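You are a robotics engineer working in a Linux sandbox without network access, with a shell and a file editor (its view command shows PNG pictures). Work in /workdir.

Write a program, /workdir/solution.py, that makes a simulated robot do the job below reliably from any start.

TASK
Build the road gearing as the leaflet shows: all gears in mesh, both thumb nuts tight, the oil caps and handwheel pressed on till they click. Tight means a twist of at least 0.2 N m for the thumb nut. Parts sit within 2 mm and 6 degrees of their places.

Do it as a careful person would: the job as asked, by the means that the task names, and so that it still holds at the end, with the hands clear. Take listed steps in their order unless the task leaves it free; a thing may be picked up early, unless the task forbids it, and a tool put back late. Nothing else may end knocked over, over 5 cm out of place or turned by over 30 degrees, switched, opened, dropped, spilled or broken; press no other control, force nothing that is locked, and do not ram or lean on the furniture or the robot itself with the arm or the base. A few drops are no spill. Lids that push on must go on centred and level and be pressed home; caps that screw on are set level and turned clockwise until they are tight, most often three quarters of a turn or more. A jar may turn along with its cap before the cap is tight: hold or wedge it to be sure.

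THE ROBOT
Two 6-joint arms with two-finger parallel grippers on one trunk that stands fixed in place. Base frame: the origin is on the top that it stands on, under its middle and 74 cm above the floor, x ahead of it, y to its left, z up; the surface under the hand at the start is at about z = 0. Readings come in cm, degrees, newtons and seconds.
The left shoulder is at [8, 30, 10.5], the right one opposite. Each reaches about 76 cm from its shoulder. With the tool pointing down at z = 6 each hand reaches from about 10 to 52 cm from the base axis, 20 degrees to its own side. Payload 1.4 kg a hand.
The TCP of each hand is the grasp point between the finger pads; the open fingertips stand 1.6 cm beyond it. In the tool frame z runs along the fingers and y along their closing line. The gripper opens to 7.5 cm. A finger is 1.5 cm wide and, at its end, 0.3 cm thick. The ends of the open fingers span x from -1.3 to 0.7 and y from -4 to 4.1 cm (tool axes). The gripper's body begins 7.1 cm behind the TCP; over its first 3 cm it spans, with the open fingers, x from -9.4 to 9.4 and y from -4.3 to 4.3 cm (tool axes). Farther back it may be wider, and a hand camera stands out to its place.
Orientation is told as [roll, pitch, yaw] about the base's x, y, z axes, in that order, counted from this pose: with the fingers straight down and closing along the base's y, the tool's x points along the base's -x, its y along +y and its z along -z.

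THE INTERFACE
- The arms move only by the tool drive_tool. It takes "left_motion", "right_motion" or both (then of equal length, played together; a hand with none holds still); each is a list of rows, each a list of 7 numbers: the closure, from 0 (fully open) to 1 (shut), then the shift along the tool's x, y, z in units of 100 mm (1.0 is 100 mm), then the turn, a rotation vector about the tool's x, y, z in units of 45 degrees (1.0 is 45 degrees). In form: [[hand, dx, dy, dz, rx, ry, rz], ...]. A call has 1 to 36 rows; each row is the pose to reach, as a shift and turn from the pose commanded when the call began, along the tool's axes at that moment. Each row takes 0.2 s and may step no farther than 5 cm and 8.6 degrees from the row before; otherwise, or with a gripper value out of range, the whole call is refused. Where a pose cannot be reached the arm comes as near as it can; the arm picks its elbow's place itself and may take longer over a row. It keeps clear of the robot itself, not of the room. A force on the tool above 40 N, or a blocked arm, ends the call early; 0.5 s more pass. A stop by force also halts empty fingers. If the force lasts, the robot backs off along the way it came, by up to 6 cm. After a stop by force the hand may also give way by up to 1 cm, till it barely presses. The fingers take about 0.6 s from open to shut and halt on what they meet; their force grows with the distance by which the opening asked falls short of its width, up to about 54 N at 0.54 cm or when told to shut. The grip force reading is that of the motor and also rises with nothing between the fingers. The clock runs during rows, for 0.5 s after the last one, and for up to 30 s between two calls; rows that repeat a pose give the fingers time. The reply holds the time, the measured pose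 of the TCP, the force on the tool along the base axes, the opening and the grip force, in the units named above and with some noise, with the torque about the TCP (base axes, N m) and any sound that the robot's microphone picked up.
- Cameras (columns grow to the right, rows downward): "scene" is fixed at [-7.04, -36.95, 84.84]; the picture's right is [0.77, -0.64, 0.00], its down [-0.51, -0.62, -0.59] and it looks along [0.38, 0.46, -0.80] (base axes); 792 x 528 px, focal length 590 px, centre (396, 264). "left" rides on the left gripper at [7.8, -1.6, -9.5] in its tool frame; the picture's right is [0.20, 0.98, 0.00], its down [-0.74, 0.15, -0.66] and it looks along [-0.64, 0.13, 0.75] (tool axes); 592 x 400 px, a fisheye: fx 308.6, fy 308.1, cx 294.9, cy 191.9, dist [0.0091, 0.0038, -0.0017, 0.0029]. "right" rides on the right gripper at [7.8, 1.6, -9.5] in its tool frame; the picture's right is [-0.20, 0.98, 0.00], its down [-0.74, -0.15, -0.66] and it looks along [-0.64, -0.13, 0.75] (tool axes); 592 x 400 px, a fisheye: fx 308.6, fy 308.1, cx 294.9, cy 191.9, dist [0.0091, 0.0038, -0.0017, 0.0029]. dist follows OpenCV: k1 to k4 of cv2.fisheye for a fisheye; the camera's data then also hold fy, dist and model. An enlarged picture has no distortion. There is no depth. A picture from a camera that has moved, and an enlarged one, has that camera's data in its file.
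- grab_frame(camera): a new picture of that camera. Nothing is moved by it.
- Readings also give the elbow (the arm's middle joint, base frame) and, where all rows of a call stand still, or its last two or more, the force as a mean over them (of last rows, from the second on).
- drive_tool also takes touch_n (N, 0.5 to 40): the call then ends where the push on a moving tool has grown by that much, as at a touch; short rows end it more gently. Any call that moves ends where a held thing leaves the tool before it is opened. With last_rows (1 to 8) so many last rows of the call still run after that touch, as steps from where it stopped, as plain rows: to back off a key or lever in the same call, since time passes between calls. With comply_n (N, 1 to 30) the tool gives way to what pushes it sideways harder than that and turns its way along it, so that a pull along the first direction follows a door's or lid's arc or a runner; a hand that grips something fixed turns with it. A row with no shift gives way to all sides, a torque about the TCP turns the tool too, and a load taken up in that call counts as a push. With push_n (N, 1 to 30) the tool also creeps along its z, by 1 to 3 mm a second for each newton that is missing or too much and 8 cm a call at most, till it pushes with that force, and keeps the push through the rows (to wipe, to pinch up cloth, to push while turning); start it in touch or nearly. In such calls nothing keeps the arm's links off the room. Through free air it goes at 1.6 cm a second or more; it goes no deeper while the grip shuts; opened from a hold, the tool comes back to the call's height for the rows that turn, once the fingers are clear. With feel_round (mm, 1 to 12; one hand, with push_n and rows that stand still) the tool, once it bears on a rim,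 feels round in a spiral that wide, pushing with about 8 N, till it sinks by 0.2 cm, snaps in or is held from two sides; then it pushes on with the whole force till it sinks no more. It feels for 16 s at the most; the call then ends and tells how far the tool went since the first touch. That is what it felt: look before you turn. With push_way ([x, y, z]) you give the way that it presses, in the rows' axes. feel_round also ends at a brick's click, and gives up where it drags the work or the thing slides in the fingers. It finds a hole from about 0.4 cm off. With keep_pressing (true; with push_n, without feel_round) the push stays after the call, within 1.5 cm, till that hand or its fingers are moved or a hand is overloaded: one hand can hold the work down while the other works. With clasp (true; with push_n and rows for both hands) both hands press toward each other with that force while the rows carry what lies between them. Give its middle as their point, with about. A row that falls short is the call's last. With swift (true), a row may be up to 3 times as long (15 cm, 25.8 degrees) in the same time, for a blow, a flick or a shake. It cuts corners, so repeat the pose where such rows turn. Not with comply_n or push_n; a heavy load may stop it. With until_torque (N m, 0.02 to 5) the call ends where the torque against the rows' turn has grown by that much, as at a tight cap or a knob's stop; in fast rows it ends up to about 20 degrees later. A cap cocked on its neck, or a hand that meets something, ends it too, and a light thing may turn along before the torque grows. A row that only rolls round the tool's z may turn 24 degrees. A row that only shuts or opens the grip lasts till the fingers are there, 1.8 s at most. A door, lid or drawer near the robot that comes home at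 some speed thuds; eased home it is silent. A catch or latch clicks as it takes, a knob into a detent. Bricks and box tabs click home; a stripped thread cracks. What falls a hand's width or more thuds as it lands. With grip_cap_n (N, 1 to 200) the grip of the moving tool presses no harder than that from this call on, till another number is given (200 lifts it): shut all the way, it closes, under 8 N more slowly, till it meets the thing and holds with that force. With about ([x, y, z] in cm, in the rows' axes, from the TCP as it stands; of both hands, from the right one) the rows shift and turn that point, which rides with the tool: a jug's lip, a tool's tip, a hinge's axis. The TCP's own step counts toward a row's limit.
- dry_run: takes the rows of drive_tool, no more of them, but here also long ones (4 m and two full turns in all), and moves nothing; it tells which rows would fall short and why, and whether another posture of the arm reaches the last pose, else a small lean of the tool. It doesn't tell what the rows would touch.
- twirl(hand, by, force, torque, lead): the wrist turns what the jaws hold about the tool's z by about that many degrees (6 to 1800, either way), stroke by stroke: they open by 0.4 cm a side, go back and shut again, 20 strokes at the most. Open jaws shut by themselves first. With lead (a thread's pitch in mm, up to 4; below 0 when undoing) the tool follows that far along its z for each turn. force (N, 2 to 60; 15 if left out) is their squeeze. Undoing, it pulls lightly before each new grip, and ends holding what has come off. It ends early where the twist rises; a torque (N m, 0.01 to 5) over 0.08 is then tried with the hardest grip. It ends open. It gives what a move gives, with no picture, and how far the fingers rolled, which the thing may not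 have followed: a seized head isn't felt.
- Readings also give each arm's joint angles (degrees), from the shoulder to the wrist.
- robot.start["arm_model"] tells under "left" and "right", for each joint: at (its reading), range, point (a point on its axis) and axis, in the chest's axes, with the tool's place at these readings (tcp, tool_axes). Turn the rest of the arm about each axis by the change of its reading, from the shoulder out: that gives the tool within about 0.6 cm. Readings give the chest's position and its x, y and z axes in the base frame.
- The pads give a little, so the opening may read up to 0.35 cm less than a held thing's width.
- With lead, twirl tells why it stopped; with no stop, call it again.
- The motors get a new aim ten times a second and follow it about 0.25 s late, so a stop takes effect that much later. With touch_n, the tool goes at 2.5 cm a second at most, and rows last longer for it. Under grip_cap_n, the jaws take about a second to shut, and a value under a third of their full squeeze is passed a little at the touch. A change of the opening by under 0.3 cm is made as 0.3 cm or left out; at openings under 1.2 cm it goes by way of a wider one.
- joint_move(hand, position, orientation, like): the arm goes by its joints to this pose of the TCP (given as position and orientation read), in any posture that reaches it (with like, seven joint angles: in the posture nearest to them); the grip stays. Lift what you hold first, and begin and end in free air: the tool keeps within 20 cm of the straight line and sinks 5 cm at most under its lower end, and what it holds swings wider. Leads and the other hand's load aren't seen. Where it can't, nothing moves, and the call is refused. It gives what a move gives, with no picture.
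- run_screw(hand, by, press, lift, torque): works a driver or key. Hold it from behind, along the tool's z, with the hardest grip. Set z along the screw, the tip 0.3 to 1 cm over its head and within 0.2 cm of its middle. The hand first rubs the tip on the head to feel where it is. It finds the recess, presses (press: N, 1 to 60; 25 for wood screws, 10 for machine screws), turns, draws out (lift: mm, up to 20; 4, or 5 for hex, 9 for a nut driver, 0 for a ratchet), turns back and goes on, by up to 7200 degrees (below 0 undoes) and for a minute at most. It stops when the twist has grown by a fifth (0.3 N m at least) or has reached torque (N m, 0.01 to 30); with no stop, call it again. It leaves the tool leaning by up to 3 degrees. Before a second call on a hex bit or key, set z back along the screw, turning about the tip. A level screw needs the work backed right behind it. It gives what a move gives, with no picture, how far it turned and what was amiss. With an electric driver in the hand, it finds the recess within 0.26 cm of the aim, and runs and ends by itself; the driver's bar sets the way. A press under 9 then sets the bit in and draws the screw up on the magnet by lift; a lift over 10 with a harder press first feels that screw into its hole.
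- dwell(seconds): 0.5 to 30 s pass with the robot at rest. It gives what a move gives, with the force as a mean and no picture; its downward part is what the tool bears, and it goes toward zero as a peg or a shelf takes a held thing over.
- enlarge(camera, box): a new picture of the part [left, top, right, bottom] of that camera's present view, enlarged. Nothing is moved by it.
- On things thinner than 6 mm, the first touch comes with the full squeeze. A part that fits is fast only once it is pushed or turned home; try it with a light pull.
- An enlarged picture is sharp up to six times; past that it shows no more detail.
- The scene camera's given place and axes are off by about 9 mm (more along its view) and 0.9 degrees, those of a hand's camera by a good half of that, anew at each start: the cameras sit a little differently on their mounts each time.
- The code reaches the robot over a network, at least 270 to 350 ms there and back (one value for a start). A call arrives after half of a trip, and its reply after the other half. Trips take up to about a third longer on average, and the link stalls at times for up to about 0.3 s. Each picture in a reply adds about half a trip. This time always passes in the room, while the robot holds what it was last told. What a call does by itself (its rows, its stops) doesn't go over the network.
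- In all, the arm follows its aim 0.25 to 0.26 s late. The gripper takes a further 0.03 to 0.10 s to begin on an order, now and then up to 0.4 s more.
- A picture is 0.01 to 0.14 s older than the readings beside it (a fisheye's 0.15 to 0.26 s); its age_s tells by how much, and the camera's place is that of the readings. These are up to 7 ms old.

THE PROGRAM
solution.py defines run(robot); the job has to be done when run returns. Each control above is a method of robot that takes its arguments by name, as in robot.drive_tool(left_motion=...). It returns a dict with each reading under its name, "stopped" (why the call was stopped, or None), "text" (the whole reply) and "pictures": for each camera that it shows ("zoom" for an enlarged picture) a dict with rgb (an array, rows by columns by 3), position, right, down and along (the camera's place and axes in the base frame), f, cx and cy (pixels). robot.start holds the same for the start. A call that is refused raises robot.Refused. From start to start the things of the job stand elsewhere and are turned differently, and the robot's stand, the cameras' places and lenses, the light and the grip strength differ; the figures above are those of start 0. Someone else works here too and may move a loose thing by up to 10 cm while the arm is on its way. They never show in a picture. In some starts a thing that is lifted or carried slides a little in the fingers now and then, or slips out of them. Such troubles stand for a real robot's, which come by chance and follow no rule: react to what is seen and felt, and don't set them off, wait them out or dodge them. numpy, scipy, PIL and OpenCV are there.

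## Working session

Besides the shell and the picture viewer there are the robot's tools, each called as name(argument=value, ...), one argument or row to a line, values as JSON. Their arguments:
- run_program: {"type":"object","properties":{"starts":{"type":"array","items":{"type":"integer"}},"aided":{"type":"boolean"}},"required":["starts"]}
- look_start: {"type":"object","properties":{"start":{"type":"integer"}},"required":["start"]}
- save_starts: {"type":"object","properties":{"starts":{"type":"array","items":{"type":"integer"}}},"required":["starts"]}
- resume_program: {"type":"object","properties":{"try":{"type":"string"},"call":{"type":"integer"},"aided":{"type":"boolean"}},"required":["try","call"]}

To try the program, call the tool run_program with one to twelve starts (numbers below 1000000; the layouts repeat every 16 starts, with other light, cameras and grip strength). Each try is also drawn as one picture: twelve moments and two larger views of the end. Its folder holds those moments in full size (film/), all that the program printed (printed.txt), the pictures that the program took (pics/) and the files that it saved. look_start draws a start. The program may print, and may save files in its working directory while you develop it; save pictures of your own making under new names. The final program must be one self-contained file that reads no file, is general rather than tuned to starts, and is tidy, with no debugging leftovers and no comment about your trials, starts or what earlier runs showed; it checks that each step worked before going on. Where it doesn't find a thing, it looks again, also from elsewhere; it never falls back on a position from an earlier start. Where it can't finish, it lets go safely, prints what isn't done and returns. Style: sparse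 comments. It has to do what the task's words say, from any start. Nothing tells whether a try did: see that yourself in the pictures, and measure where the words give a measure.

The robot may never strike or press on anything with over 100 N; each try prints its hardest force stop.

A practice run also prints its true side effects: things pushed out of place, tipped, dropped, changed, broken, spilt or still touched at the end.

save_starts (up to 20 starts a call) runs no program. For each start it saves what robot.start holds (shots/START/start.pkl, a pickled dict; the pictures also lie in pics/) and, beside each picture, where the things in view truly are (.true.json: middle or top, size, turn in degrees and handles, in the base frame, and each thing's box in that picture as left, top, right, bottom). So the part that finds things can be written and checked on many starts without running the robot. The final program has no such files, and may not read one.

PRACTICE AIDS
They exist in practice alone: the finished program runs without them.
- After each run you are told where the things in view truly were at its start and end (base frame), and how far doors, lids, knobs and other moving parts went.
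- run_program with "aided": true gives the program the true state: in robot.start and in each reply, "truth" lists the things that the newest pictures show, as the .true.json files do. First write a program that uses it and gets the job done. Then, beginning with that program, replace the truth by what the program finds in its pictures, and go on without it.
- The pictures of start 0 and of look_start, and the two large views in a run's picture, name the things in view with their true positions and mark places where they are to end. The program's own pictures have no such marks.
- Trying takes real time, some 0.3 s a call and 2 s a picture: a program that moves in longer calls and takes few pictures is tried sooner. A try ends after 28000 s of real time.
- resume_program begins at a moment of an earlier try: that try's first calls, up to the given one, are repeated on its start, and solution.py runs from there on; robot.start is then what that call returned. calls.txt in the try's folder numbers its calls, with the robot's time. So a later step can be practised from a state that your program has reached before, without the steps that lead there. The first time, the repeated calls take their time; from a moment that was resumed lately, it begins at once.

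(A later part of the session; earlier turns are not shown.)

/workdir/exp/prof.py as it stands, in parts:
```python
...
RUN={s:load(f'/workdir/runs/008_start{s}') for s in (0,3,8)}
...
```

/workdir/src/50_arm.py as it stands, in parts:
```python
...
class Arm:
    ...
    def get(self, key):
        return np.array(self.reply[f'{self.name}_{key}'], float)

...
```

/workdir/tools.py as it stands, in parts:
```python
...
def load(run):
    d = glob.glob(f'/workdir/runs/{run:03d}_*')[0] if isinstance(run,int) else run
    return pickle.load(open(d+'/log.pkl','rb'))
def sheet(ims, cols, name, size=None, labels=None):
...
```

```bash
cd /workdir; cat src/50_arm.py; cat mk py dev.py tools.py exp/devlib.py
```

```text
# ---------------------------------------------------------------- an arm

ERROR_SPREAD = np.array([0.01, 0.012, 0.025, 0.045, 0.045, 0.045] + [0.55] * 3 + [0.007] * 3 + [1.0] * 3)
MODEL_NOISE = np.diag([0.1] * 3 + [0.25 * DEG] * 3) ** 2
LAG = 0.2 * DEG


class Arm:
    """One arm. Its poses are true ones in the world; error holds the joints' offsets, the camera's and the stand's."""

    def __init__(self, robot, name):
        self.robot, self.name, self.reply = robot, name, robot.start
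        model = robot.start['arm_model'][name]
        self.root = pose(p=np.add([*model['point'][0][:2], model['point'][1][2]], [0, 0, robot.start['chest position'][2]]))
        span = np.array(model['range'], float)[[0, 1, 3, 4, 5, 6]] - np.array([0, 0, 0, 0, 90, 0])[:, None]
        span *= np.sign([model['axis'][0][2], 1, 1, 1, 1, 1])[:, None]
        self.low, self.high = span.min(1) * DEG, span.max(1) * DEG
        self.first = View(robot.start['pictures'][name])
        self.lens = inv(self.reading()) @ self.first.read
        self.station = np.eye(4)
        self.error, self.spread = np.zeros(15), np.diag(ERROR_SPREAD ** 2)
        self.sightings, self.mount_seen = [], None
        self.fix = np.eye(4)
        self.command = self.reading()
        self.opening, self.squeeze = FULL_GAP, None

    def get(self, key):
        return np.array(self.reply[f'{self.name}_{key}'], float)

    def reading(self):
        roll, pitch, yaw = self.get('orientation') * DEG
        return pose(spin(EZ, yaw) @ spin(EY, pitch) @ spin(EX, roll) @ DOWN, self.get('position'))

    def read_joints(self, T):
        return pose_to_joints(inv(self.root) @ T)

    @property
    def q(self):
        return self.read_joints(self.reading())

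    @property
    def gap(self):
        return float(self.get('finger_gap'))

    def base(self, error=None):
        return self.station @ self.root @ pose(p=(self.error if error is None else error)[12:])

    def mount(self, error=None):
        return twist((self.error if error is None else error)[6:12]) @ self.lens

    def forward(self, q, error=None):
        return self.base(error) @ joints_to_pose(q + (self.error if error is None else error)[:6])

    def inverse(self, T):
        return pose_to_joints(inv(self.base()) @ T) - self.error[:6]

    def slack(self, q):
        return np.nan_to_num(np.minimum(q - self.low, self.high - q).min(-1), nan=-1.0)

    @property
    def T(self):
        return self.forward(self.q) @ self.fix

    def camera_misfit(self, error, q, T):
        return untwist(inv(T) @ self.forward(q, error) @ self.mount(error))

    def calibrate(self):
        q, T, root = (np.array(a) for a in zip(*self.sightings))

        def residuals(e):
            r = (root @ self.camera_misfit(e, q, T)[..., None])[..., 0]
            r = r / np.maximum(1, norm(r) / 4)[:, None] ** 0.5
            seen = [] if self.mount_seen is None else self.mount_seen[1] @ (e[6:12] - self.mount_seen[0])
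            return np.concatenate([r.ravel(), e / ERROR_SPREAD, seen])
        for _ in range(3):
            r = residuals(self.error)
            J = np.stack([(residuals(self.error + 1e-5 * d) - r) / 1e-5 for d in np.eye(15)], 1)
            self.spread = np.linalg.inv(J.T @ J)
            self.error = self.error - self.spread @ J.T @ r

    def sight_fingers(self, views):
        """Learns the camera's place from the open fingers, which stand still while the ground changes."""
        view = copy.copy(views[0])
        view.img, view.T = np.mean([v.img for v in views], 0), self.lens
        view.hidden, view.tensors = np.zeros_like(view.hidden), {}
        z = np.concatenate([np.linspace(1.35, -1.0, 16), np.linspace(-1.35, -3.5, 20)])
        edge = [np.stack([0.6 + 0 * z, FULL_GAP / 2 + finger_thickness(z + dz), z + dz], 1) for dz in (0, 0.01)]
        X = np.concatenate([edge[0], grid([0.55], FULL_GAP / 2 + np.array([0.02, 0.08, 0.14]), [TIP])])
        D = np.concatenate([unit(edge[1] - edge[0]), np.tile(-EY, (3, 1))])
        c = Contour(np.concatenate([X, X * [1, -1, 1]]), np.concatenate([D, D * [-1, 1, -1]]))
        T, _ = search(view, np.eye(4), np.eye(4), c, [1.6, 1.6, 1.6, 0, 0, 0], 4000, 3)
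        fit = refine(view, T, np.eye(4), np.diag(2 * ERROR_SPREAD[6:12]) ** 2, lambda _: c, [3, 2, 1.5], np.eye(4), 0.5)
        if fit.support > 0.7:
            self.mount_seen = untwist(inv(fit.T)), np.linalg.cholesky(np.linalg.inv(fit.cov)).T
        return fit

    def camera_doubt(self, q):
        T = self.forward(q) @ self.mount()
        J = np.stack([self.camera_misfit(self.error + 1e-5 * d, q, T) / 1e-5 for d in np.eye(15)], 1)
        return J @ self.spread @ J.T + MODEL_NOISE

    def picture(self, box=None):
        if box is None:
            view = View(self.robot.grab_frame(camera=self.name)['pictures'][self.name])
        else:
            view = View(self.robot.enlarge(camera=self.name, box=[int(round(b)) for b in box])['pictures']['zoom'])
        view.q = self.read_joints(view.read @ inv(self.lens))
        view.T = self.forward(view.q) @ self.fix @ self.mount()
        return view

    def zoom(self, centre, radius):
        """An enlarged picture of a ball in the world, or None where it is out of view."""
        view = self.first
        view.T = self.T @ self.mount()
        size = np.array([view.w, view.h])
        uv, half = view.project(centre), np.clip(radius * view.scale(centre), 40, view.h / 2 - 1)
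        if not view.inside(uv, 3):
            return None
        uv = np.clip(uv, half, size - half)
        return self.picture([*(uv - half), *(uv + half)])

    def localise(self, view, learn=True):
        """Corrects the view and the arm's pose by the bed plate, if enough of it shows."""
        doubt = self.camera_doubt(view.q)
        vague = np.sqrt(np.trace(doubt[3:, 3:])) > 1.5 * DEG
        view.T = self.forward(view.q) @ self.mount()
        fit = sight_bed(view, 2 * doubt, [40, 25, 14, 7, 4, 2.5, 2] if vague else [12, 6, 3.5, 2.5, 2])
        if fit.count < (200 if vague else 50) or fit.support < (0.7 if vague else 0.35):
            view.T = self.forward(view.q) @ self.fix @ self.mount()
            return False
        if learn and fit.count > 140 and all(np.abs(view.q - s[0]).max() > 6 * DEG for s in self.sightings):
            self.sightings.append((view.q, fit.T, np.linalg.cholesky(np.linalg.inv(MODEL_NOISE + 4 * fit.cov)).T))
            self.calibrate()
        view.T = fit.T
        self.fix = inv(self.forward(view.q)) @ fit.T @ inv(self.mount())
        return True

    def drive(self, poses, **options):
        """Plays poses (as the robot reads them), one a row. Returns why it stopped, or None."""
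        poses = list(poses)
        while poses:
            steps = untwist(inv(self.command) @ np.array(poses[:36]))
            wide = np.flatnonzero(norm(steps[:, 3:]) > 165 * DEG)
            steps = steps[:wide[0]] if len(wide) else steps
            rows = [[1 - self.opening / FULL_GAP, *(s[:3] / 10), *(s[3:] / (45 * DEG))] for s in steps]
            if self.squeeze is not None:
                options['grip_cap_n'] = self.squeeze
            self.reply = self.robot.drive_tool(**{f'{self.name}_motion': [[float(x) for x in r] for r in rows]}, **options)
            self.command, poses = poses[len(rows) - 1], poses[len(rows):]
            if self.reply['stopped']:
                self.command = self.reading()
                return self.reply['stopped']
        return None

    def play(self, path, pace=3.5, rest=1, **options):
        """Follows a dense path of joint readings, easing in and out; pace is in cm a row."""
        poses = self.root @ joints_to_pose(path)
        hops = untwist(inv(poses[:-1]) @ poses[1:])
        effort = np.maximum(norm(hops[:, :3]) / pace, norm(hops[:, 3:]) / min(7.5 * DEG, pace * 4 * DEG))
        length = np.concatenate([[0], np.cumsum(effort + 1e-9)])
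        n = int(np.ceil(length[-1])) + (2 if length[-1] > 1.5 else 0)
        speed = np.minimum(np.minimum(np.arange(1, n + 1), np.arange(n, 0, -1)) / 2, 1)
        marks = np.cumsum(speed) / speed.sum() * length[-1]
        q = np.stack([np.interp(marks, length, path[:, j]) for j in range(6)], 1)
        poses = list(self.root @ joints_to_pose(q))
        return self.drive(poses + poses[-1:] * rest, **options)

    def travel(self, stops, pace=3.5):
        """Goes by joints through the given joint readings."""
        path = joint_path([self.read_joints(self.command), *stops])
        self.fix = np.eye(4)
        stopped = self.play(path, pace)
        if stopped:
            raise Trouble(f'the {self.name} arm was stopped: {stopped}')
        felt = self.root @ joints_to_pose(self.q + LAG * np.sign(path[-1] - path[-2]))
        self.command = self.command @ twist(0.4 * untwist(inv(self.command) @ felt))


def joint_path(stops, step=1.5 * DEG):
    path = [np.array(stops[:1])]
    for a, b in zip(stops, stops[1:]):
        path.append(np.linspace(a, b, int(np.abs(b - a).max() / step) + 2)[1:])
    return np.concatenate(path)


#!/bin/bash
cd /workdir; cat src/[0-9]*.py exp/devlib.py "$@" > solution.py; python3 -m py_compile solution.py
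#!/bin/bash
cd /workdir; PYTHONPATH=$PYTHONPATH:/workdir:/workdir/exp OMP_NUM_THREADS=1 OPENBLAS_NUM_THREADS=1 python3 "$@"
import glob as _g, pickle, time
for _f in sorted(_g.glob('/workdir/src/[0-9]*.py')): exec(compile(open(_f).read(),_f,'exec'))
from tools import *
np.set_printoptions(precision=2, suppress=True, linewidth=170)
def read_pose(r,h):
    a=np.radians(r[h+'_orientation']); return pose(spin(EZ,a[2])@spin(EY,a[1])@spin(EX,a[0])@DOWN,r[h+'_position'])
def overlay(v, items, z=1):
    im=np.ascontiguousarray(np.clip(v.img,0,255).astype(np.uint8))
    if z!=1: im=cv2.resize(im,None,fx=z,fy=z,interpolation=cv2.INTER_CUBIC)
    for k,X in enumerate(items):
        col=[(0,255,255),(255,0,255),(0,255,0),(255,255,0)][k%4]
        for u in v.project(X):
            if abs(u).max()<5000: cv2.circle(im,tuple(int(x) for x in ((u+.5)*z-.5)*8),7,col,-1,cv2.LINE_AA,3)
    return im
def view_of(d):
    v=View.__new__(View); v.img=d['rgb'].astype(np.float32); v.h,v.w=v.img.shape[:2]; v.f,v.c,v.k,v.T,v.read,v.q=d['f'],d['c'],d['k'],d['T'],d['read'],d['q']
    v.hidden=np.zeros((v.h,v.w),np.uint8); v.tensors={}; v.d=d
    return v
import pickle, cv2, numpy as np, glob
def load(run):
    d = glob.glob(f'/workdir/runs/{run:03d}_*')[0] if isinstance(run,int) else run
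    return pickle.load(open(d+'/log.pkl','rb'))
def sheet(ims, cols, name, size=None, labels=None):
    if size: ims=[cv2.resize(i,size,interpolation=cv2.INTER_AREA) for i in ims]
    h=max(i.shape[0] for i in ims); w=max(i.shape[1] for i in ims)
    rows=(len(ims)+cols-1)//cols
    out=np.zeros((rows*h,cols*w,3),np.uint8)
    for k,i in enumerate(ims):
        y,x=k//cols*h,k%cols*w
        out[y:y+i.shape[0],x:x+i.shape[1]]=i
        if labels is not None: cv2.putText(out,str(labels[k]),(x+4,y+16),0,.5,(255,255,0),1,cv2.LINE_AA)
    cv2.imwrite(f'/workdir/v/{name}.png',out[...,::-1])
import pickle, time
LOG = []
def log(*a):
    with open('log.txt', 'a') as f: print(*[np.round(x, 2).tolist() if isinstance(x, (np.ndarray, float)) else x for x in a], file=f)
def keep(tag, arm, v):
    LOG.append(dict(tag=tag, h=arm.name, rgb=v.img.astype(np.uint8), f=v.f, c=v.c, k=v.k, T=v.T, read=v.read, q=v.q, gap=arm.gap, tool=arm.T, mount=arm.mount(), lens=arm.lens))
def save():
    pickle.dump(LOG, open('log.pkl', 'wb'))
```

```bash
cd /workdir; cat exp/e5.py; cat exp/prof.py; ls runs runs/008*; ls v | head -80; cat shots/6/pics/000_scene.true.json | head -c 2500
```

```text
def run(robot):
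    L, R = Arm(robot, 'left'), Arm(robot, 'right')
    y0 = max(t['centre'][1] for t in robot.start['truth'] if t['name'] == 'pillar') + 21.95
    rng = np.random.default_rng(2)
    pts = np.array([[0, 0, 1.6], [0, 4, 1.6], [0, -4, 1.6], [9.5, 0, -9.5], [-9, 4, -7], [-9, -4, -7]])
    def safe(A, q):
        P = apply(A.forward(joint_path([A.q, q])), pts)
        return A.slack(q) > 3 * DEG and P[..., 2].min() > 11.5 and P[..., 0].max() < 23
    def rec(tag, A, **k):
        LOG.append(dict(tag=tag, h=A.name, cmd=A.read_joints(A.command), q=A.q, T=A.T, F=A.get('contact_force'), M=A.get('moment'), reply={a: b for a, b in A.reply.items() if a != 'pictures'}, err=A.error, wall=time.time(), **k))
    def park(A):
        s = 1 if A is L else -1
        A.travel([A.inverse(tool_pose([0.5, s * 42 - y0, 16], s * 30 * DEG, -10 * DEG))])
    for A in (L, R):
        A.station = pose(p=[-25.5, -y0, 0])
        A.travel([A.inverse(tool_pose([6.5, (30 if A is L else -30) - y0, 14], 0, -5 * DEG))]); park(A)
    A = L if y0 > 2 else R
    views = []
    while len(views) < 6:
        T = tool_pose([rng.uniform(-13, 8), rng.uniform(-22, 22), rng.uniform(13.5, 20)], rng.uniform(-np.pi, np.pi), rng.uniform(-35, 35) * DEG)
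        q = A.inverse(T)
        if A.slack(q) < 3 * DEG or not safe(A, q): continue
        v = A.first; v.T = T @ A.mount()
        uv = v.project(grid([-4, 4], [-14, 0, 14], [2.3]))
        if not (v.inside(uv, 15) & (uv[:, 1] < 230)).sum() >= 5: continue
        A.travel([q]); v = A.picture(); A.localise(v); views.append(v)
    log(A.sight_fingers(views).support); A.calibrate()
    s = 1 if A is L else -1
    for pitch, yaw in ((-10, -s * 10), (-35, -s * 30)):
        A.opening = 0.0
        G = tool_pose([-3.0, s * 5.5, 5.5], yaw * DEG, pitch * DEG)
        A.travel([A.inverse(shifted(G, [0, 0, 9]))]); A.travel([A.inverse(shifted(G, [0, 0, 2]))])
        def read_of(T): return A.root @ joints_to_pose(A.inverse(T @ inv(A.fix)))
        def absolute(T):
            Rm = T[:3, :3] @ DOWN; e = Rotation.from_matrix(Rm).as_euler('xyz', degrees=True)
            A.reply = robot.joint_move(hand=A.name, position=[float(x) for x in T[:3, 3]], orientation=[float(x) for x in e]); A.command = T
        rec('before', A); absolute(read_of(shifted(G, [0, 0, 2]))); rec('joint_move', A)
        q0 = A.read_joints(A.command); d = np.zeros(6)
        for k in range(36 if pitch == -10 else 0):
            if k % 6 < 4: d = 0.6 * d + rng.normal(size=6) * 0.45 * DEG
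            A.drive([A.root @ joints_to_pose(q0 + d)] * (2 if k % 12 < 6 else 5)); rec('small', A)
        A.drive([read_of(shifted(G, [0, 0, 1]))] * 2, ); v = A.picture(); A.localise(v); keep('pic', A, v)
        for dz in (0, -.5, -1, -1.5, -2, -2.5, -3, -3.5, -3.5, -2.5, -1.5, -.5, 0.5):
            st = A.drive([read_of(shifted(G, [0, 0, dz]))] * 3); rec('press', A, dz=dz)
            if dz in (-1, -3): v = A.picture(); A.localise(v, False); rec('seen', A)
            if st: break
        absolute(read_of(shifted(G, [0, 0, 2]))); rec('joint_move', A)
        for tn in (4, 10):
            A.drive([read_of(shifted(G, [0, 0, 2 - 0.25 * k])) for k in range(1, 25)], touch_n=tn); rec(f'touch{tn}', A)
            A.drive([A.command] * 2); rec('hold', A)
            if tn == 10:
                A.drive([A.command] * 8, push_n=15); rec('push', A)
                A.drive([A.command] * 2); rec('hold', A)
            A.drive([shifted(A.command, [0, 0, k]) for k in (1, 2, 3, 3)]); rec('up', A)
            absolute(read_of(shifted(G, [0, 0, 2]))); rec('joint_move', A)
        A.travel([A.inverse(shifted(G, [0, 0, 9]))])
    save()
from dev import *
import json
from scipy.optimize import minimize
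RUN={s:load(f'/workdir/runs/008_start{s}') for s in (0,3,8)}
for _L in RUN.values():
    for _d in _L:
        for _k in ('T','tool','other'):
            if _k in _d: _d[_k]=shifted(_d[_k],[0,0,.3])
def truth(s):
    T={}
    for c in ('scene','left','right'):
        for t in json.load(open(f'/workdir/shots/{s}/pics/000_{c}.true.json'))['things']: T[(t['name'],tuple(t['centre']))]=t
    return list(T.values())
def views(s,p,minscale=25,margin=30):
    out=[]
    for d in RUN[s]:
        if isinstance(d['tag'],str): continue
        v=d.setdefault('v',view_of(d))
        P=apply(inv(v.T),np.array(p,float))
        if P[2]>1 and v.inside(v.project(np.array(p,float)),margin) and v.scale(np.array(p,float))>minscale: out.append(v)
    return out
def score(vs,c,rz,sigma=1.0,n=48):
    a=around(n); tot=0
    for v in vs:
        X=np.array([c[0],c[1],0])+rz[:,:1,None]*ring(a)+rz[:,1:,None]*EZ
        uv=v.project(X); t=unit(v.project(X+0.01*ring(a+np.pi/2))-uv)
        dd=np.stack([t[...,1]**2-t[...,0]**2,-2*t[...,0]*t[...,1]],-1)
        tot=tot+((v.sample(uv,v.tensor(sigma))*dd).sum(-1)*v.inside(uv)).mean(1)
    return tot/len(vs)
def fitc(vs,c,r,z):
    p=np.array([c[0],c[1],r,z])
    for sg,st in ((5,.15),(2.5,.06),(1.3,.03)):
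        p=minimize(lambda p:-score(vs,p[:2],p[None,2:],sg)[0],p,method='Nelder-Mead',options=dict(initial_simplex=p+np.vstack([np.zeros(4),np.eye(4)*st]),xatol=2e-3,fatol=1e-4)).x
    return p,score(vs,p[:2],p[None,2:],1.3)[0]
def rzmap(vs,c,rmax,z0,z1,res=0.02,zoom=3):
    r=np.arange(0.1,rmax,res); z=np.arange(z1,z0,-res)
    m=score(vs,c,grid(z,r)[:,::-1].copy(),1.0,36).reshape(len(z),len(r))
    pk=(m==cv2.dilate(m,np.ones((7,5))))&(m>0.2)
    pks=sorted([(round(float(m[i,j]),2),round(float(r[j]),2),round(float(z[i]),2)) for i,j in zip(*np.nonzero(pk))],reverse=True)[:10]
    im=cv2.applyColorMap(cv2.resize(np.clip(m/.7*255,0,255).astype(np.uint8),None,fx=zoom,fy=zoom),cv2.COLORMAP_INFERNO)[...,::-1].copy()
    for zz in np.arange(np.ceil(z0*2)/2,z1,.5): y=int((z1-zz)/res*zoom); cv2.line(im,(0,y),(6,y),(0,255,0)); cv2.putText(im,f'{zz:.1f}',(7,y+4),0,.35,(0,255,0))
    for rr in np.arange(.5,rmax,.5): x=int((rr-.1)/res*zoom); cv2.line(im,(x,0),(x,8),(0,255,0))
    return im,pks
if __name__=='__main__':
    for s in (0,3,8):
        print('start',s)
        for name,c,r,z in [('stud+',[0,12.7],.35,10),('stud-',[0,-12.7],.35,10),('bush2',[0,3.045],1.18,3.29)]:
            vs=views(s,[*c,z]); p,sc=fitc(vs,c,r,z); print(name,len(vs),np.round(p,3).tolist(),round(sc,2))
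        for t in truth(s):
            c=np.add(t['centre'],[-25.5,-9.4,0]); top=t['foot_top_z'][1]
            r={'stub axle':.5,'pillar':.8,'short spacer':1,'tall spacer':1,'thumb nut':1.35,'double gear':.9,'final drive gear':.9,'pinion shaft':.5}.get(t['name'])
            if r is None: continue
            vs=views(s,[c[0],c[1],top],15)
            if len(vs)<2: continue
            p,sc=fitc(vs,c,r,top); print(t['name'],len(vs),'d',np.round(p[:2]-c[:2],2).tolist(),'r',round(p[2],3),'dz',round(p[3]-top,2),round(sc,2),np.round(p,2).tolist())
runs:
002_start0
003_start0
004_start0
005_start0
006_start0
007_start0
007_start4
007_start5
007_start7
008_start0
008_start3
008_start8
009_start0
009_start2
009_start4
009_start9
010_start0
010_start5

runs/008_start0:
calls.txt
film
film.png
log.pkl
log.txt
pics
printed.txt
solution.py

runs/008_start3:
calls.txt
film
film.png
log.pkl
log.txt
pics
printed.txt
solution.py

runs/008_start8:
calls.txt
film
film.png
log.pkl
log.txt
pics
printed.txt
solution.py
a.png
b.png
c.png
kd.pkl
leaf0.png
leaf1.png
scenes0.png
scenes1.png
scenes2.png
scenes3.png
vv.pkl
z0.png
z1.png
z2.png
{"time_s": 0.0, "things": [{"name": "stub axle", "centre": [34.5, -21.8, 3.7], "size": [1.2, 1.2, 6.5], "yaw": -90.0, "tilt": 0, "foot_top_z": [0.4, 6.9], "box": [395, 162, 402, 184]}, {"name": "stub axle", "centre": [34.5, -26.0, 3.7], "size": [1.2, 1.2, 6.5], "yaw": -90.0, "tilt": 0, "foot_top_z": [0.4, 6.9], "box": [407, 148, 414, 171]}, {"name": "stub axle", "centre": [34.5, -30.2, 3.7], "size": [1.2, 1.2, 6.5], "yaw": -90.0, "tilt": 0, "foot_top_z": [0.4, 6.9], "box": [419, 135, 426, 158]}, {"name": "pinion shaft", "centre": [11.6, -14.7, 1.3], "size": [3.5, 3.5, 8.1], "yaw": 71.0, "tilt": 101, "foot_top_z": [-1.5, 4.2], "box": [461, 250, 506, 275]},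 {"name": "short spacer", "centre": [43.5, 4.1, 0.5], "size": [2.0, 2.0, 1.0], "yaw": -10.0, "tilt": 0, "foot_top_z": [0.0, 1.0], "box": [269, 249, 281, 261]}, {"name": "tall spacer", "centre": [15.7, -10.2, 1.0], "size": [2.0, 2.0, 2.0], "yaw": -113.0, "tilt": 0, "foot_top_z": [0.0, 2.0], "box": [444, 264, 457, 280]}, {"name": "double gear", "centre": [20.1, 29.1, 1.6], "size": [7.5, 7.5, 3.1], "yaw": 71.0, "tilt": 0, "foot_top_z": [0.0, 3.1], "box": [262, 420, 301, 466]}, {"name": "double gear", "centre": [30.8, 33.4, 1.6], "size": [7.5, 7.5, 3.1], "yaw": -10.0, "tilt": 0, "foot_top_z": [0.0, 3.1], "box": [189, 400, 240, 449]}, {"name": "final drive gear", "centre": [42.4, 24.6, 1.1], "size": [7.5, 7.5, 2.1], "yaw": -100.0, "tilt": 0, "foot_top_z": [0.0, 2.1], "box": [175, 336, 201, 365]}, {"name": "bearing bridge", "centre": [34.5, 4.3, 1.6], "size": [27.8, 2.4, 1.4], "yaw": 81.0, "tilt": 4, "foot_top_z": [0.0, 3.2], "box": [276, 231, 373, 308]}, {"name": "pillar", "centre": [28.5, -22.5, 4.6], "size": [1.6, 1.6, 5.2], "yaw": -90.0, "tilt": 0, "foot_top_z": [2.0, 7.2], "box": [422, 171, 432, 196]}, {"name": "pillar", "centre": [28.5, -29.5, 4.6], "size": [1.6, 1.6, 5.2], "yaw": -90.0, "tilt": 0, "foot_top_z": [2.0, 7.2], "box": [442, 148, 452, 173]}, {"name": "thumb nut", "centre": [7.1, 7.0, 0.7], "size": [2.8, 2.8, 1.4], "yaw": 60.0, "tilt": 0, "foot_top_z": [0.0, 1.4], "box": [431, 362, 449, 381]}, {"name": "thumb nut", "centre": [45.9, -6.0, 0.7], "size": [2.8, 2.8, 1.4], "yaw": -87.0, "tilt": 0, "foot_top_z": [0.0, 1.4], "box": [292, 204, 308, 219]}, {"name": "oil cap", "centre": [34.9, -17.5, 0.9], "size": [1.7, 1.7, 2.2], "yaw": -152.0, "tilt": 90, "foot_top_z": [0.0, 1.7], "box": [378, 194, 389, 203]}, {"name": "oil cap", "centre": [53.5, -24.6, 0.9], "size":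 [1.7, 1.7, 2.2], "yaw": -14.0, "tilt
```

View /workdir/start0/pics/000_scene.png

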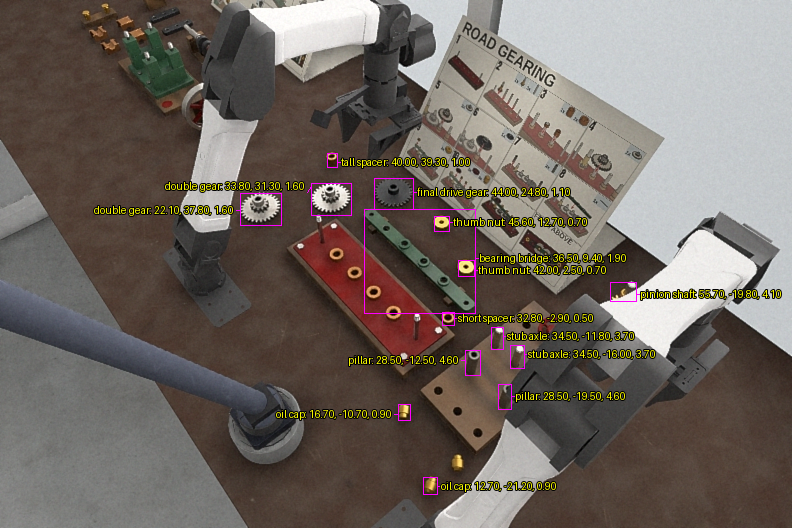

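```bash
cd /workdir; cat > exp/lay.py <<'E'
import json
def things(s):
    T={}
    for c in ('scene','left','right'):
        for t in json.load(open(f'/workdir/shots/{s}/pics/000_{c}.true.json'))['things']: T[(t['name'],tuple(t['centre']))]=t
    return list(T.values())
if __name__=='__main__':
    names=set()
    for s in range(16):
        L=things(s); names|={t['name'] for t in L}
        print(s,'; '.join(f"{t['name'][:6]}({t['centre'][0]:.0f},{t['centre'][1]:.0f})"+(f"t{t['tilt']}" if t.get('tilt') and t['name']!='oil cap' else '') for t in L if t['name'] not in('stub axle','pillar')))
    print(names)
    print([t for t in things(0) if t['name'] not in ('stub axle','pillar','oil cap','double gear')])
E
./py exp/lay.py
```

```text
0 pinion(56,-20); short (33,-3); tall s(40,39); double(22,38); double(34,31); final (44,25); bearin(36,9); thumb (46,13); thumb (42,2); oil ca(17,-11); oil ca(13,-21)
1 pinion(9,-18); short (10,17); tall s(34,47); double(30,32); double(18,33); final (43,26); bearin(40,6)t4; thumb (43,7); thumb (39,-28); oil ca(25,-30); oil ca(31,-28)
2 pinion(24,-28); short (44,9); tall s(45,21); double(20,38); double(31,48); final (33,32); bearin(36,9); thumb (13,7); thumb (4,8); oil ca(34,-29); oil ca(50,-14)
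3 pinion(44,10); short (9,11); tall s(24,30); double(14,39); double(41,34); final (16,21); bearin(36,9); thumb (50,-20); thumb (12,-2); oil ca(46,-2); oil ca(35,-29)
4 pinion(48,-37); short (42,12); tall s(24,-18); double(12,16); double(34,23); final (44,20); bearin(36,-1); thumb (13,-2); thumb (15,-22); oil ca(34,-17); oil ca(13,-30)
5 pinion(23,-33); short (45,-8); tall s(22,26); double(30,29); double(44,14); final (46,32); bearin(36,4); thumb (43,-39); thumb (5,-10); oil ca(18,11); oil ca(16,-13)
6 pinion(12,-15)t101; short (44,4); tall s(16,-10); double(20,29); double(31,33); final (42,25); bearin(34,4)t4; thumb (7,7); thumb (46,-6); oil ca(35,-18); oil ca(54,-25)
7 pinion(21,-29); short (45,-2); tall s(27,28); double(20,41); double(31,39); final (45,30); bearin(36,9); thumb (46,14); thumb (40,-1); oil ca(44,7); oil ca(43,0)
8 pinion(9,4); short (52,-15); tall s(27,36); double(8,14); double(40,45); final (39,30); bearin(36,9); thumb (27,30); thumb (48,-26); oil ca(33,-9); oil ca(43,-28)
9 pinion(30,-43); short (46,25); tall s(46,1); double(14,21); double(23,35); final (38,22); bearin(36,-1); thumb (45,-4); thumb (14,-4); oil ca(41,-11); oil ca(19,-12)
10 pinion(11,6); short (43,8); tall s(38,-8); double(34,38); double(10,15); final (44,26); bearin(45,6)t27; thumb (54,-18); oil ca(34,-7); oil ca(29,-8); handwh(40,-18)
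11 pinion(7,-10)t102; short (36,19); tall s(41,7); double(5,13); double(42,31); final (11,-5); bearin(35,-3)t3; thumb (16,-19); thumb (10,-14); oil ca(14,-33); oil ca(48,-24)
12 pinion(34,-29); short (32,29); tall s(35,39); double(20,34); double(7,14); final (42,28); bearin(41,5); thumb (54,-16); thumb (10,-6); oil ca(40,-25); oil ca(50,-17)
13 pinion(30,-30); short (41,10); tall s(26,32); double(24,46); double(33,35); final (44,20); bearin(36,9); thumb (46,5); thumb (17,-16); oil ca(18,-20); oil ca(16,-22)
14 pinion(12,-3)t101; short (29,-19); tall s(43,-16); double(24,25); double(14,8); final (44,10); bearin(36,-1); thumb (44,26); thumb (57,-25); oil ca(30,-38); oil ca(18,-32)
15 pinion(31,-20)t49; short (42,18); tall s(44,3); double(2,11); double(33,24); final (44,33); bearin(34,2)t3; thumb (45,-12); thumb (4,-16); oil ca(16,-6); oil ca(14,-10)
{'bearing bridge', 'thumb nut', 'handwheel', 'final drive gear', 'stub axle', 'pinion shaft', 'double gear', 'short spacer', 'tall spacer', 'oil cap', 'pillar'}
[{'name': 'pinion shaft', 'centre': [55.7, -19.8, 4.1], 'size': [3.5, 3.5, 8.1], 'yaw': 64.0, 'tilt': 0, 'foot_top_z': [0.0, 8.1]}, {'name': 'short spacer', 'centre': [32.8, -2.9, 0.5], 'size': [2.0, 2.0, 1.0], 'yaw': 36.0, 'tilt': 0, 'foot_top_z': [0.0, 1.0], 'box': [583, -43, 621, 5]}, {'name': 'tall spacer', 'centre': [40.0, 39.3, 1.0], 'size': [2.0, 2.0, 2.0], 'yaw': -167.0, 'tilt': 0, 'foot_top_z': [0.0, 2.0]}, {'name': 'final drive gear', 'centre': [44.0, 24.8, 1.1], 'size': [7.5, 7.5, 2.1], 'yaw': -85.0, 'tilt': 0, 'foot_top_z': [0.0, 2.1]}, {'name': 'bearing bridge', 'centre': [36.5, 9.4, 1.9], 'size': [27.8, 2.4, 1.4], 'yaw': -90.0, 'tilt': 0, 'foot_top_z': [1.2, 2.6], 'box': [582, -6, 637, 58]}, {'name': 'thumb nut', 'centre': [45.6, 12.7, 0.7], 'size': [2.8,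 2.8, 1.4], 'yaw': 88.0, 'tilt': 0, 'foot_top_z': [0.0, 1.4]}, {'name': 'thumb nut', 'centre': [42.0, 2.5, 0.7], 'size': [2.8, 2.8, 1.4], 'yaw': -104.0, 'tilt': 0, 'foot_top_z': [0.0, 1.4], 'box': [608, 62, 640, 105]}]
```

View /workdir/v/scenes1.png

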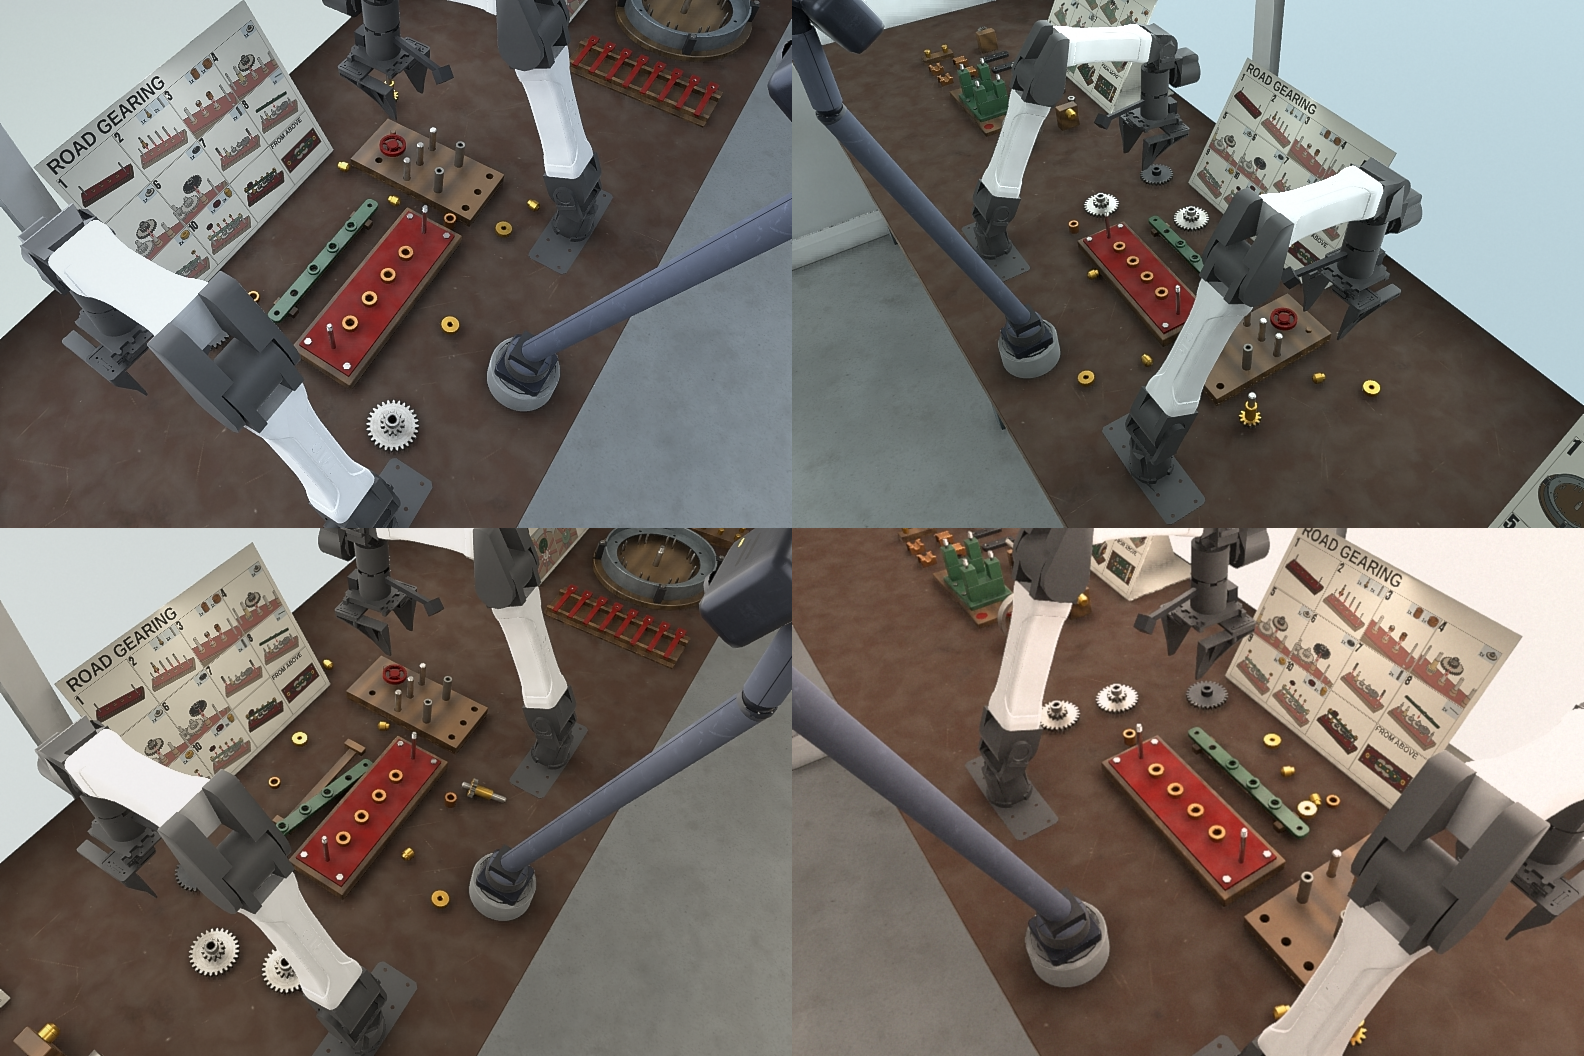

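```bash
cd /workdir; cat > exp/b1.py <<'E'
from prof import *
for s in (0,3,8):
    L=[d for d in RUN[s] if not isinstance(d['tag'],str)]
    print(s,len(RUN[s]),len(L),[ (d['tag'][0] if not isinstance(d['tag'],np.ndarray) else d['tag']) for d in L][:60])
L=[d for d in RUN[3] if not isinstance(d['tag'],str)]
sheet([d['rgb'] for d in L[::2]][:24],6,'a',(296,296))
E
./py exp/b1.py
```

```text
0 113 61 ['zoom', 'zoom', 'zoom', 'zoom', 'zoom', 'zoom', 'zoom', 'zoom', 'zoom', 'zoom', 'zoom', 'zoom', 'zoom', 'zoom', 'zoom', 'zoom', 'zoom', 'zoom', 'zoom', 'zoom', 'zoom', 'zoom', 'zoom', 'zoom', 'zoom', 'zoom', 'zoom', 'zoom', 'zoom', 'zoom', 'zoom', 'zoom', 'zoom', 'zoom', 'zoom', 'zoom', 'zoom', 'zoom', 'zoom', 'zoom', 'zoom', 'zoom', 'zoom', 'zoom', 'zoom', 'zoom', 'zoom', 'zoom', 'zoom', 'zoom', 'zoom', 'zoom', 'zoom', 'zoom', 'zoom', 'zoom', 'zoom', 'zoom', 'zoom', 'zoom']
3 116 64 ['zoom', 'zoom', 'zoom', 'zoom', 'zoom', 'zoom', 'zoom', 'zoom', 'zoom', 'zoom', 'zoom', 'zoom', 'zoom', 'zoom', 'zoom', 'zoom', 'zoom', 'zoom', 'zoom', 'zoom', 'zoom', 'zoom', 'zoom', 'zoom', 'zoom', 'zoom', 'zoom', 'zoom', 'zoom', 'zoom', 'zoom', 'zoom', 'zoom', 'zoom', 'zoom', 'zoom', 'zoom', 'zoom', 'zoom', 'zoom', 'zoom', 'zoom', 'zoom', 'zoom', 'zoom', 'zoom', 'zoom', 'zoom', 'zoom', 'zoom', 'zoom', 'zoom', 'zoom', 'zoom', 'zoom', 'zoom', 'zoom', 'zoom', 'zoom', 'zoom']
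8 109 57 ['zoom', 'zoom', 'zoom', 'zoom', 'zoom', 'zoom', 'zoom', 'zoom', 'zoom', 'zoom', 'zoom', 'zoom', 'zoom', 'zoom', 'zoom', 'zoom', 'zoom', 'zoom', 'zoom', 'zoom', 'zoom', 'zoom', 'zoom', 'zoom', 'zoom', 'zoom', 'zoom', 'zoom', 'zoom', 'zoom', 'zoom', 'zoom', 'zoom', 'zoom', 'zoom', 'zoom', 'zoom', 'zoom', 'zoom', 'zoom', 'zoom', 'zoom', 'zoom', 'zoom', 'zoom', 'zoom', 'zoom', 'zoom', 'zoom', 'zoom', 'zoom', 'zoom', 'zoom', 'zoom', 'zoom', 'zoom', 'zoom']
```

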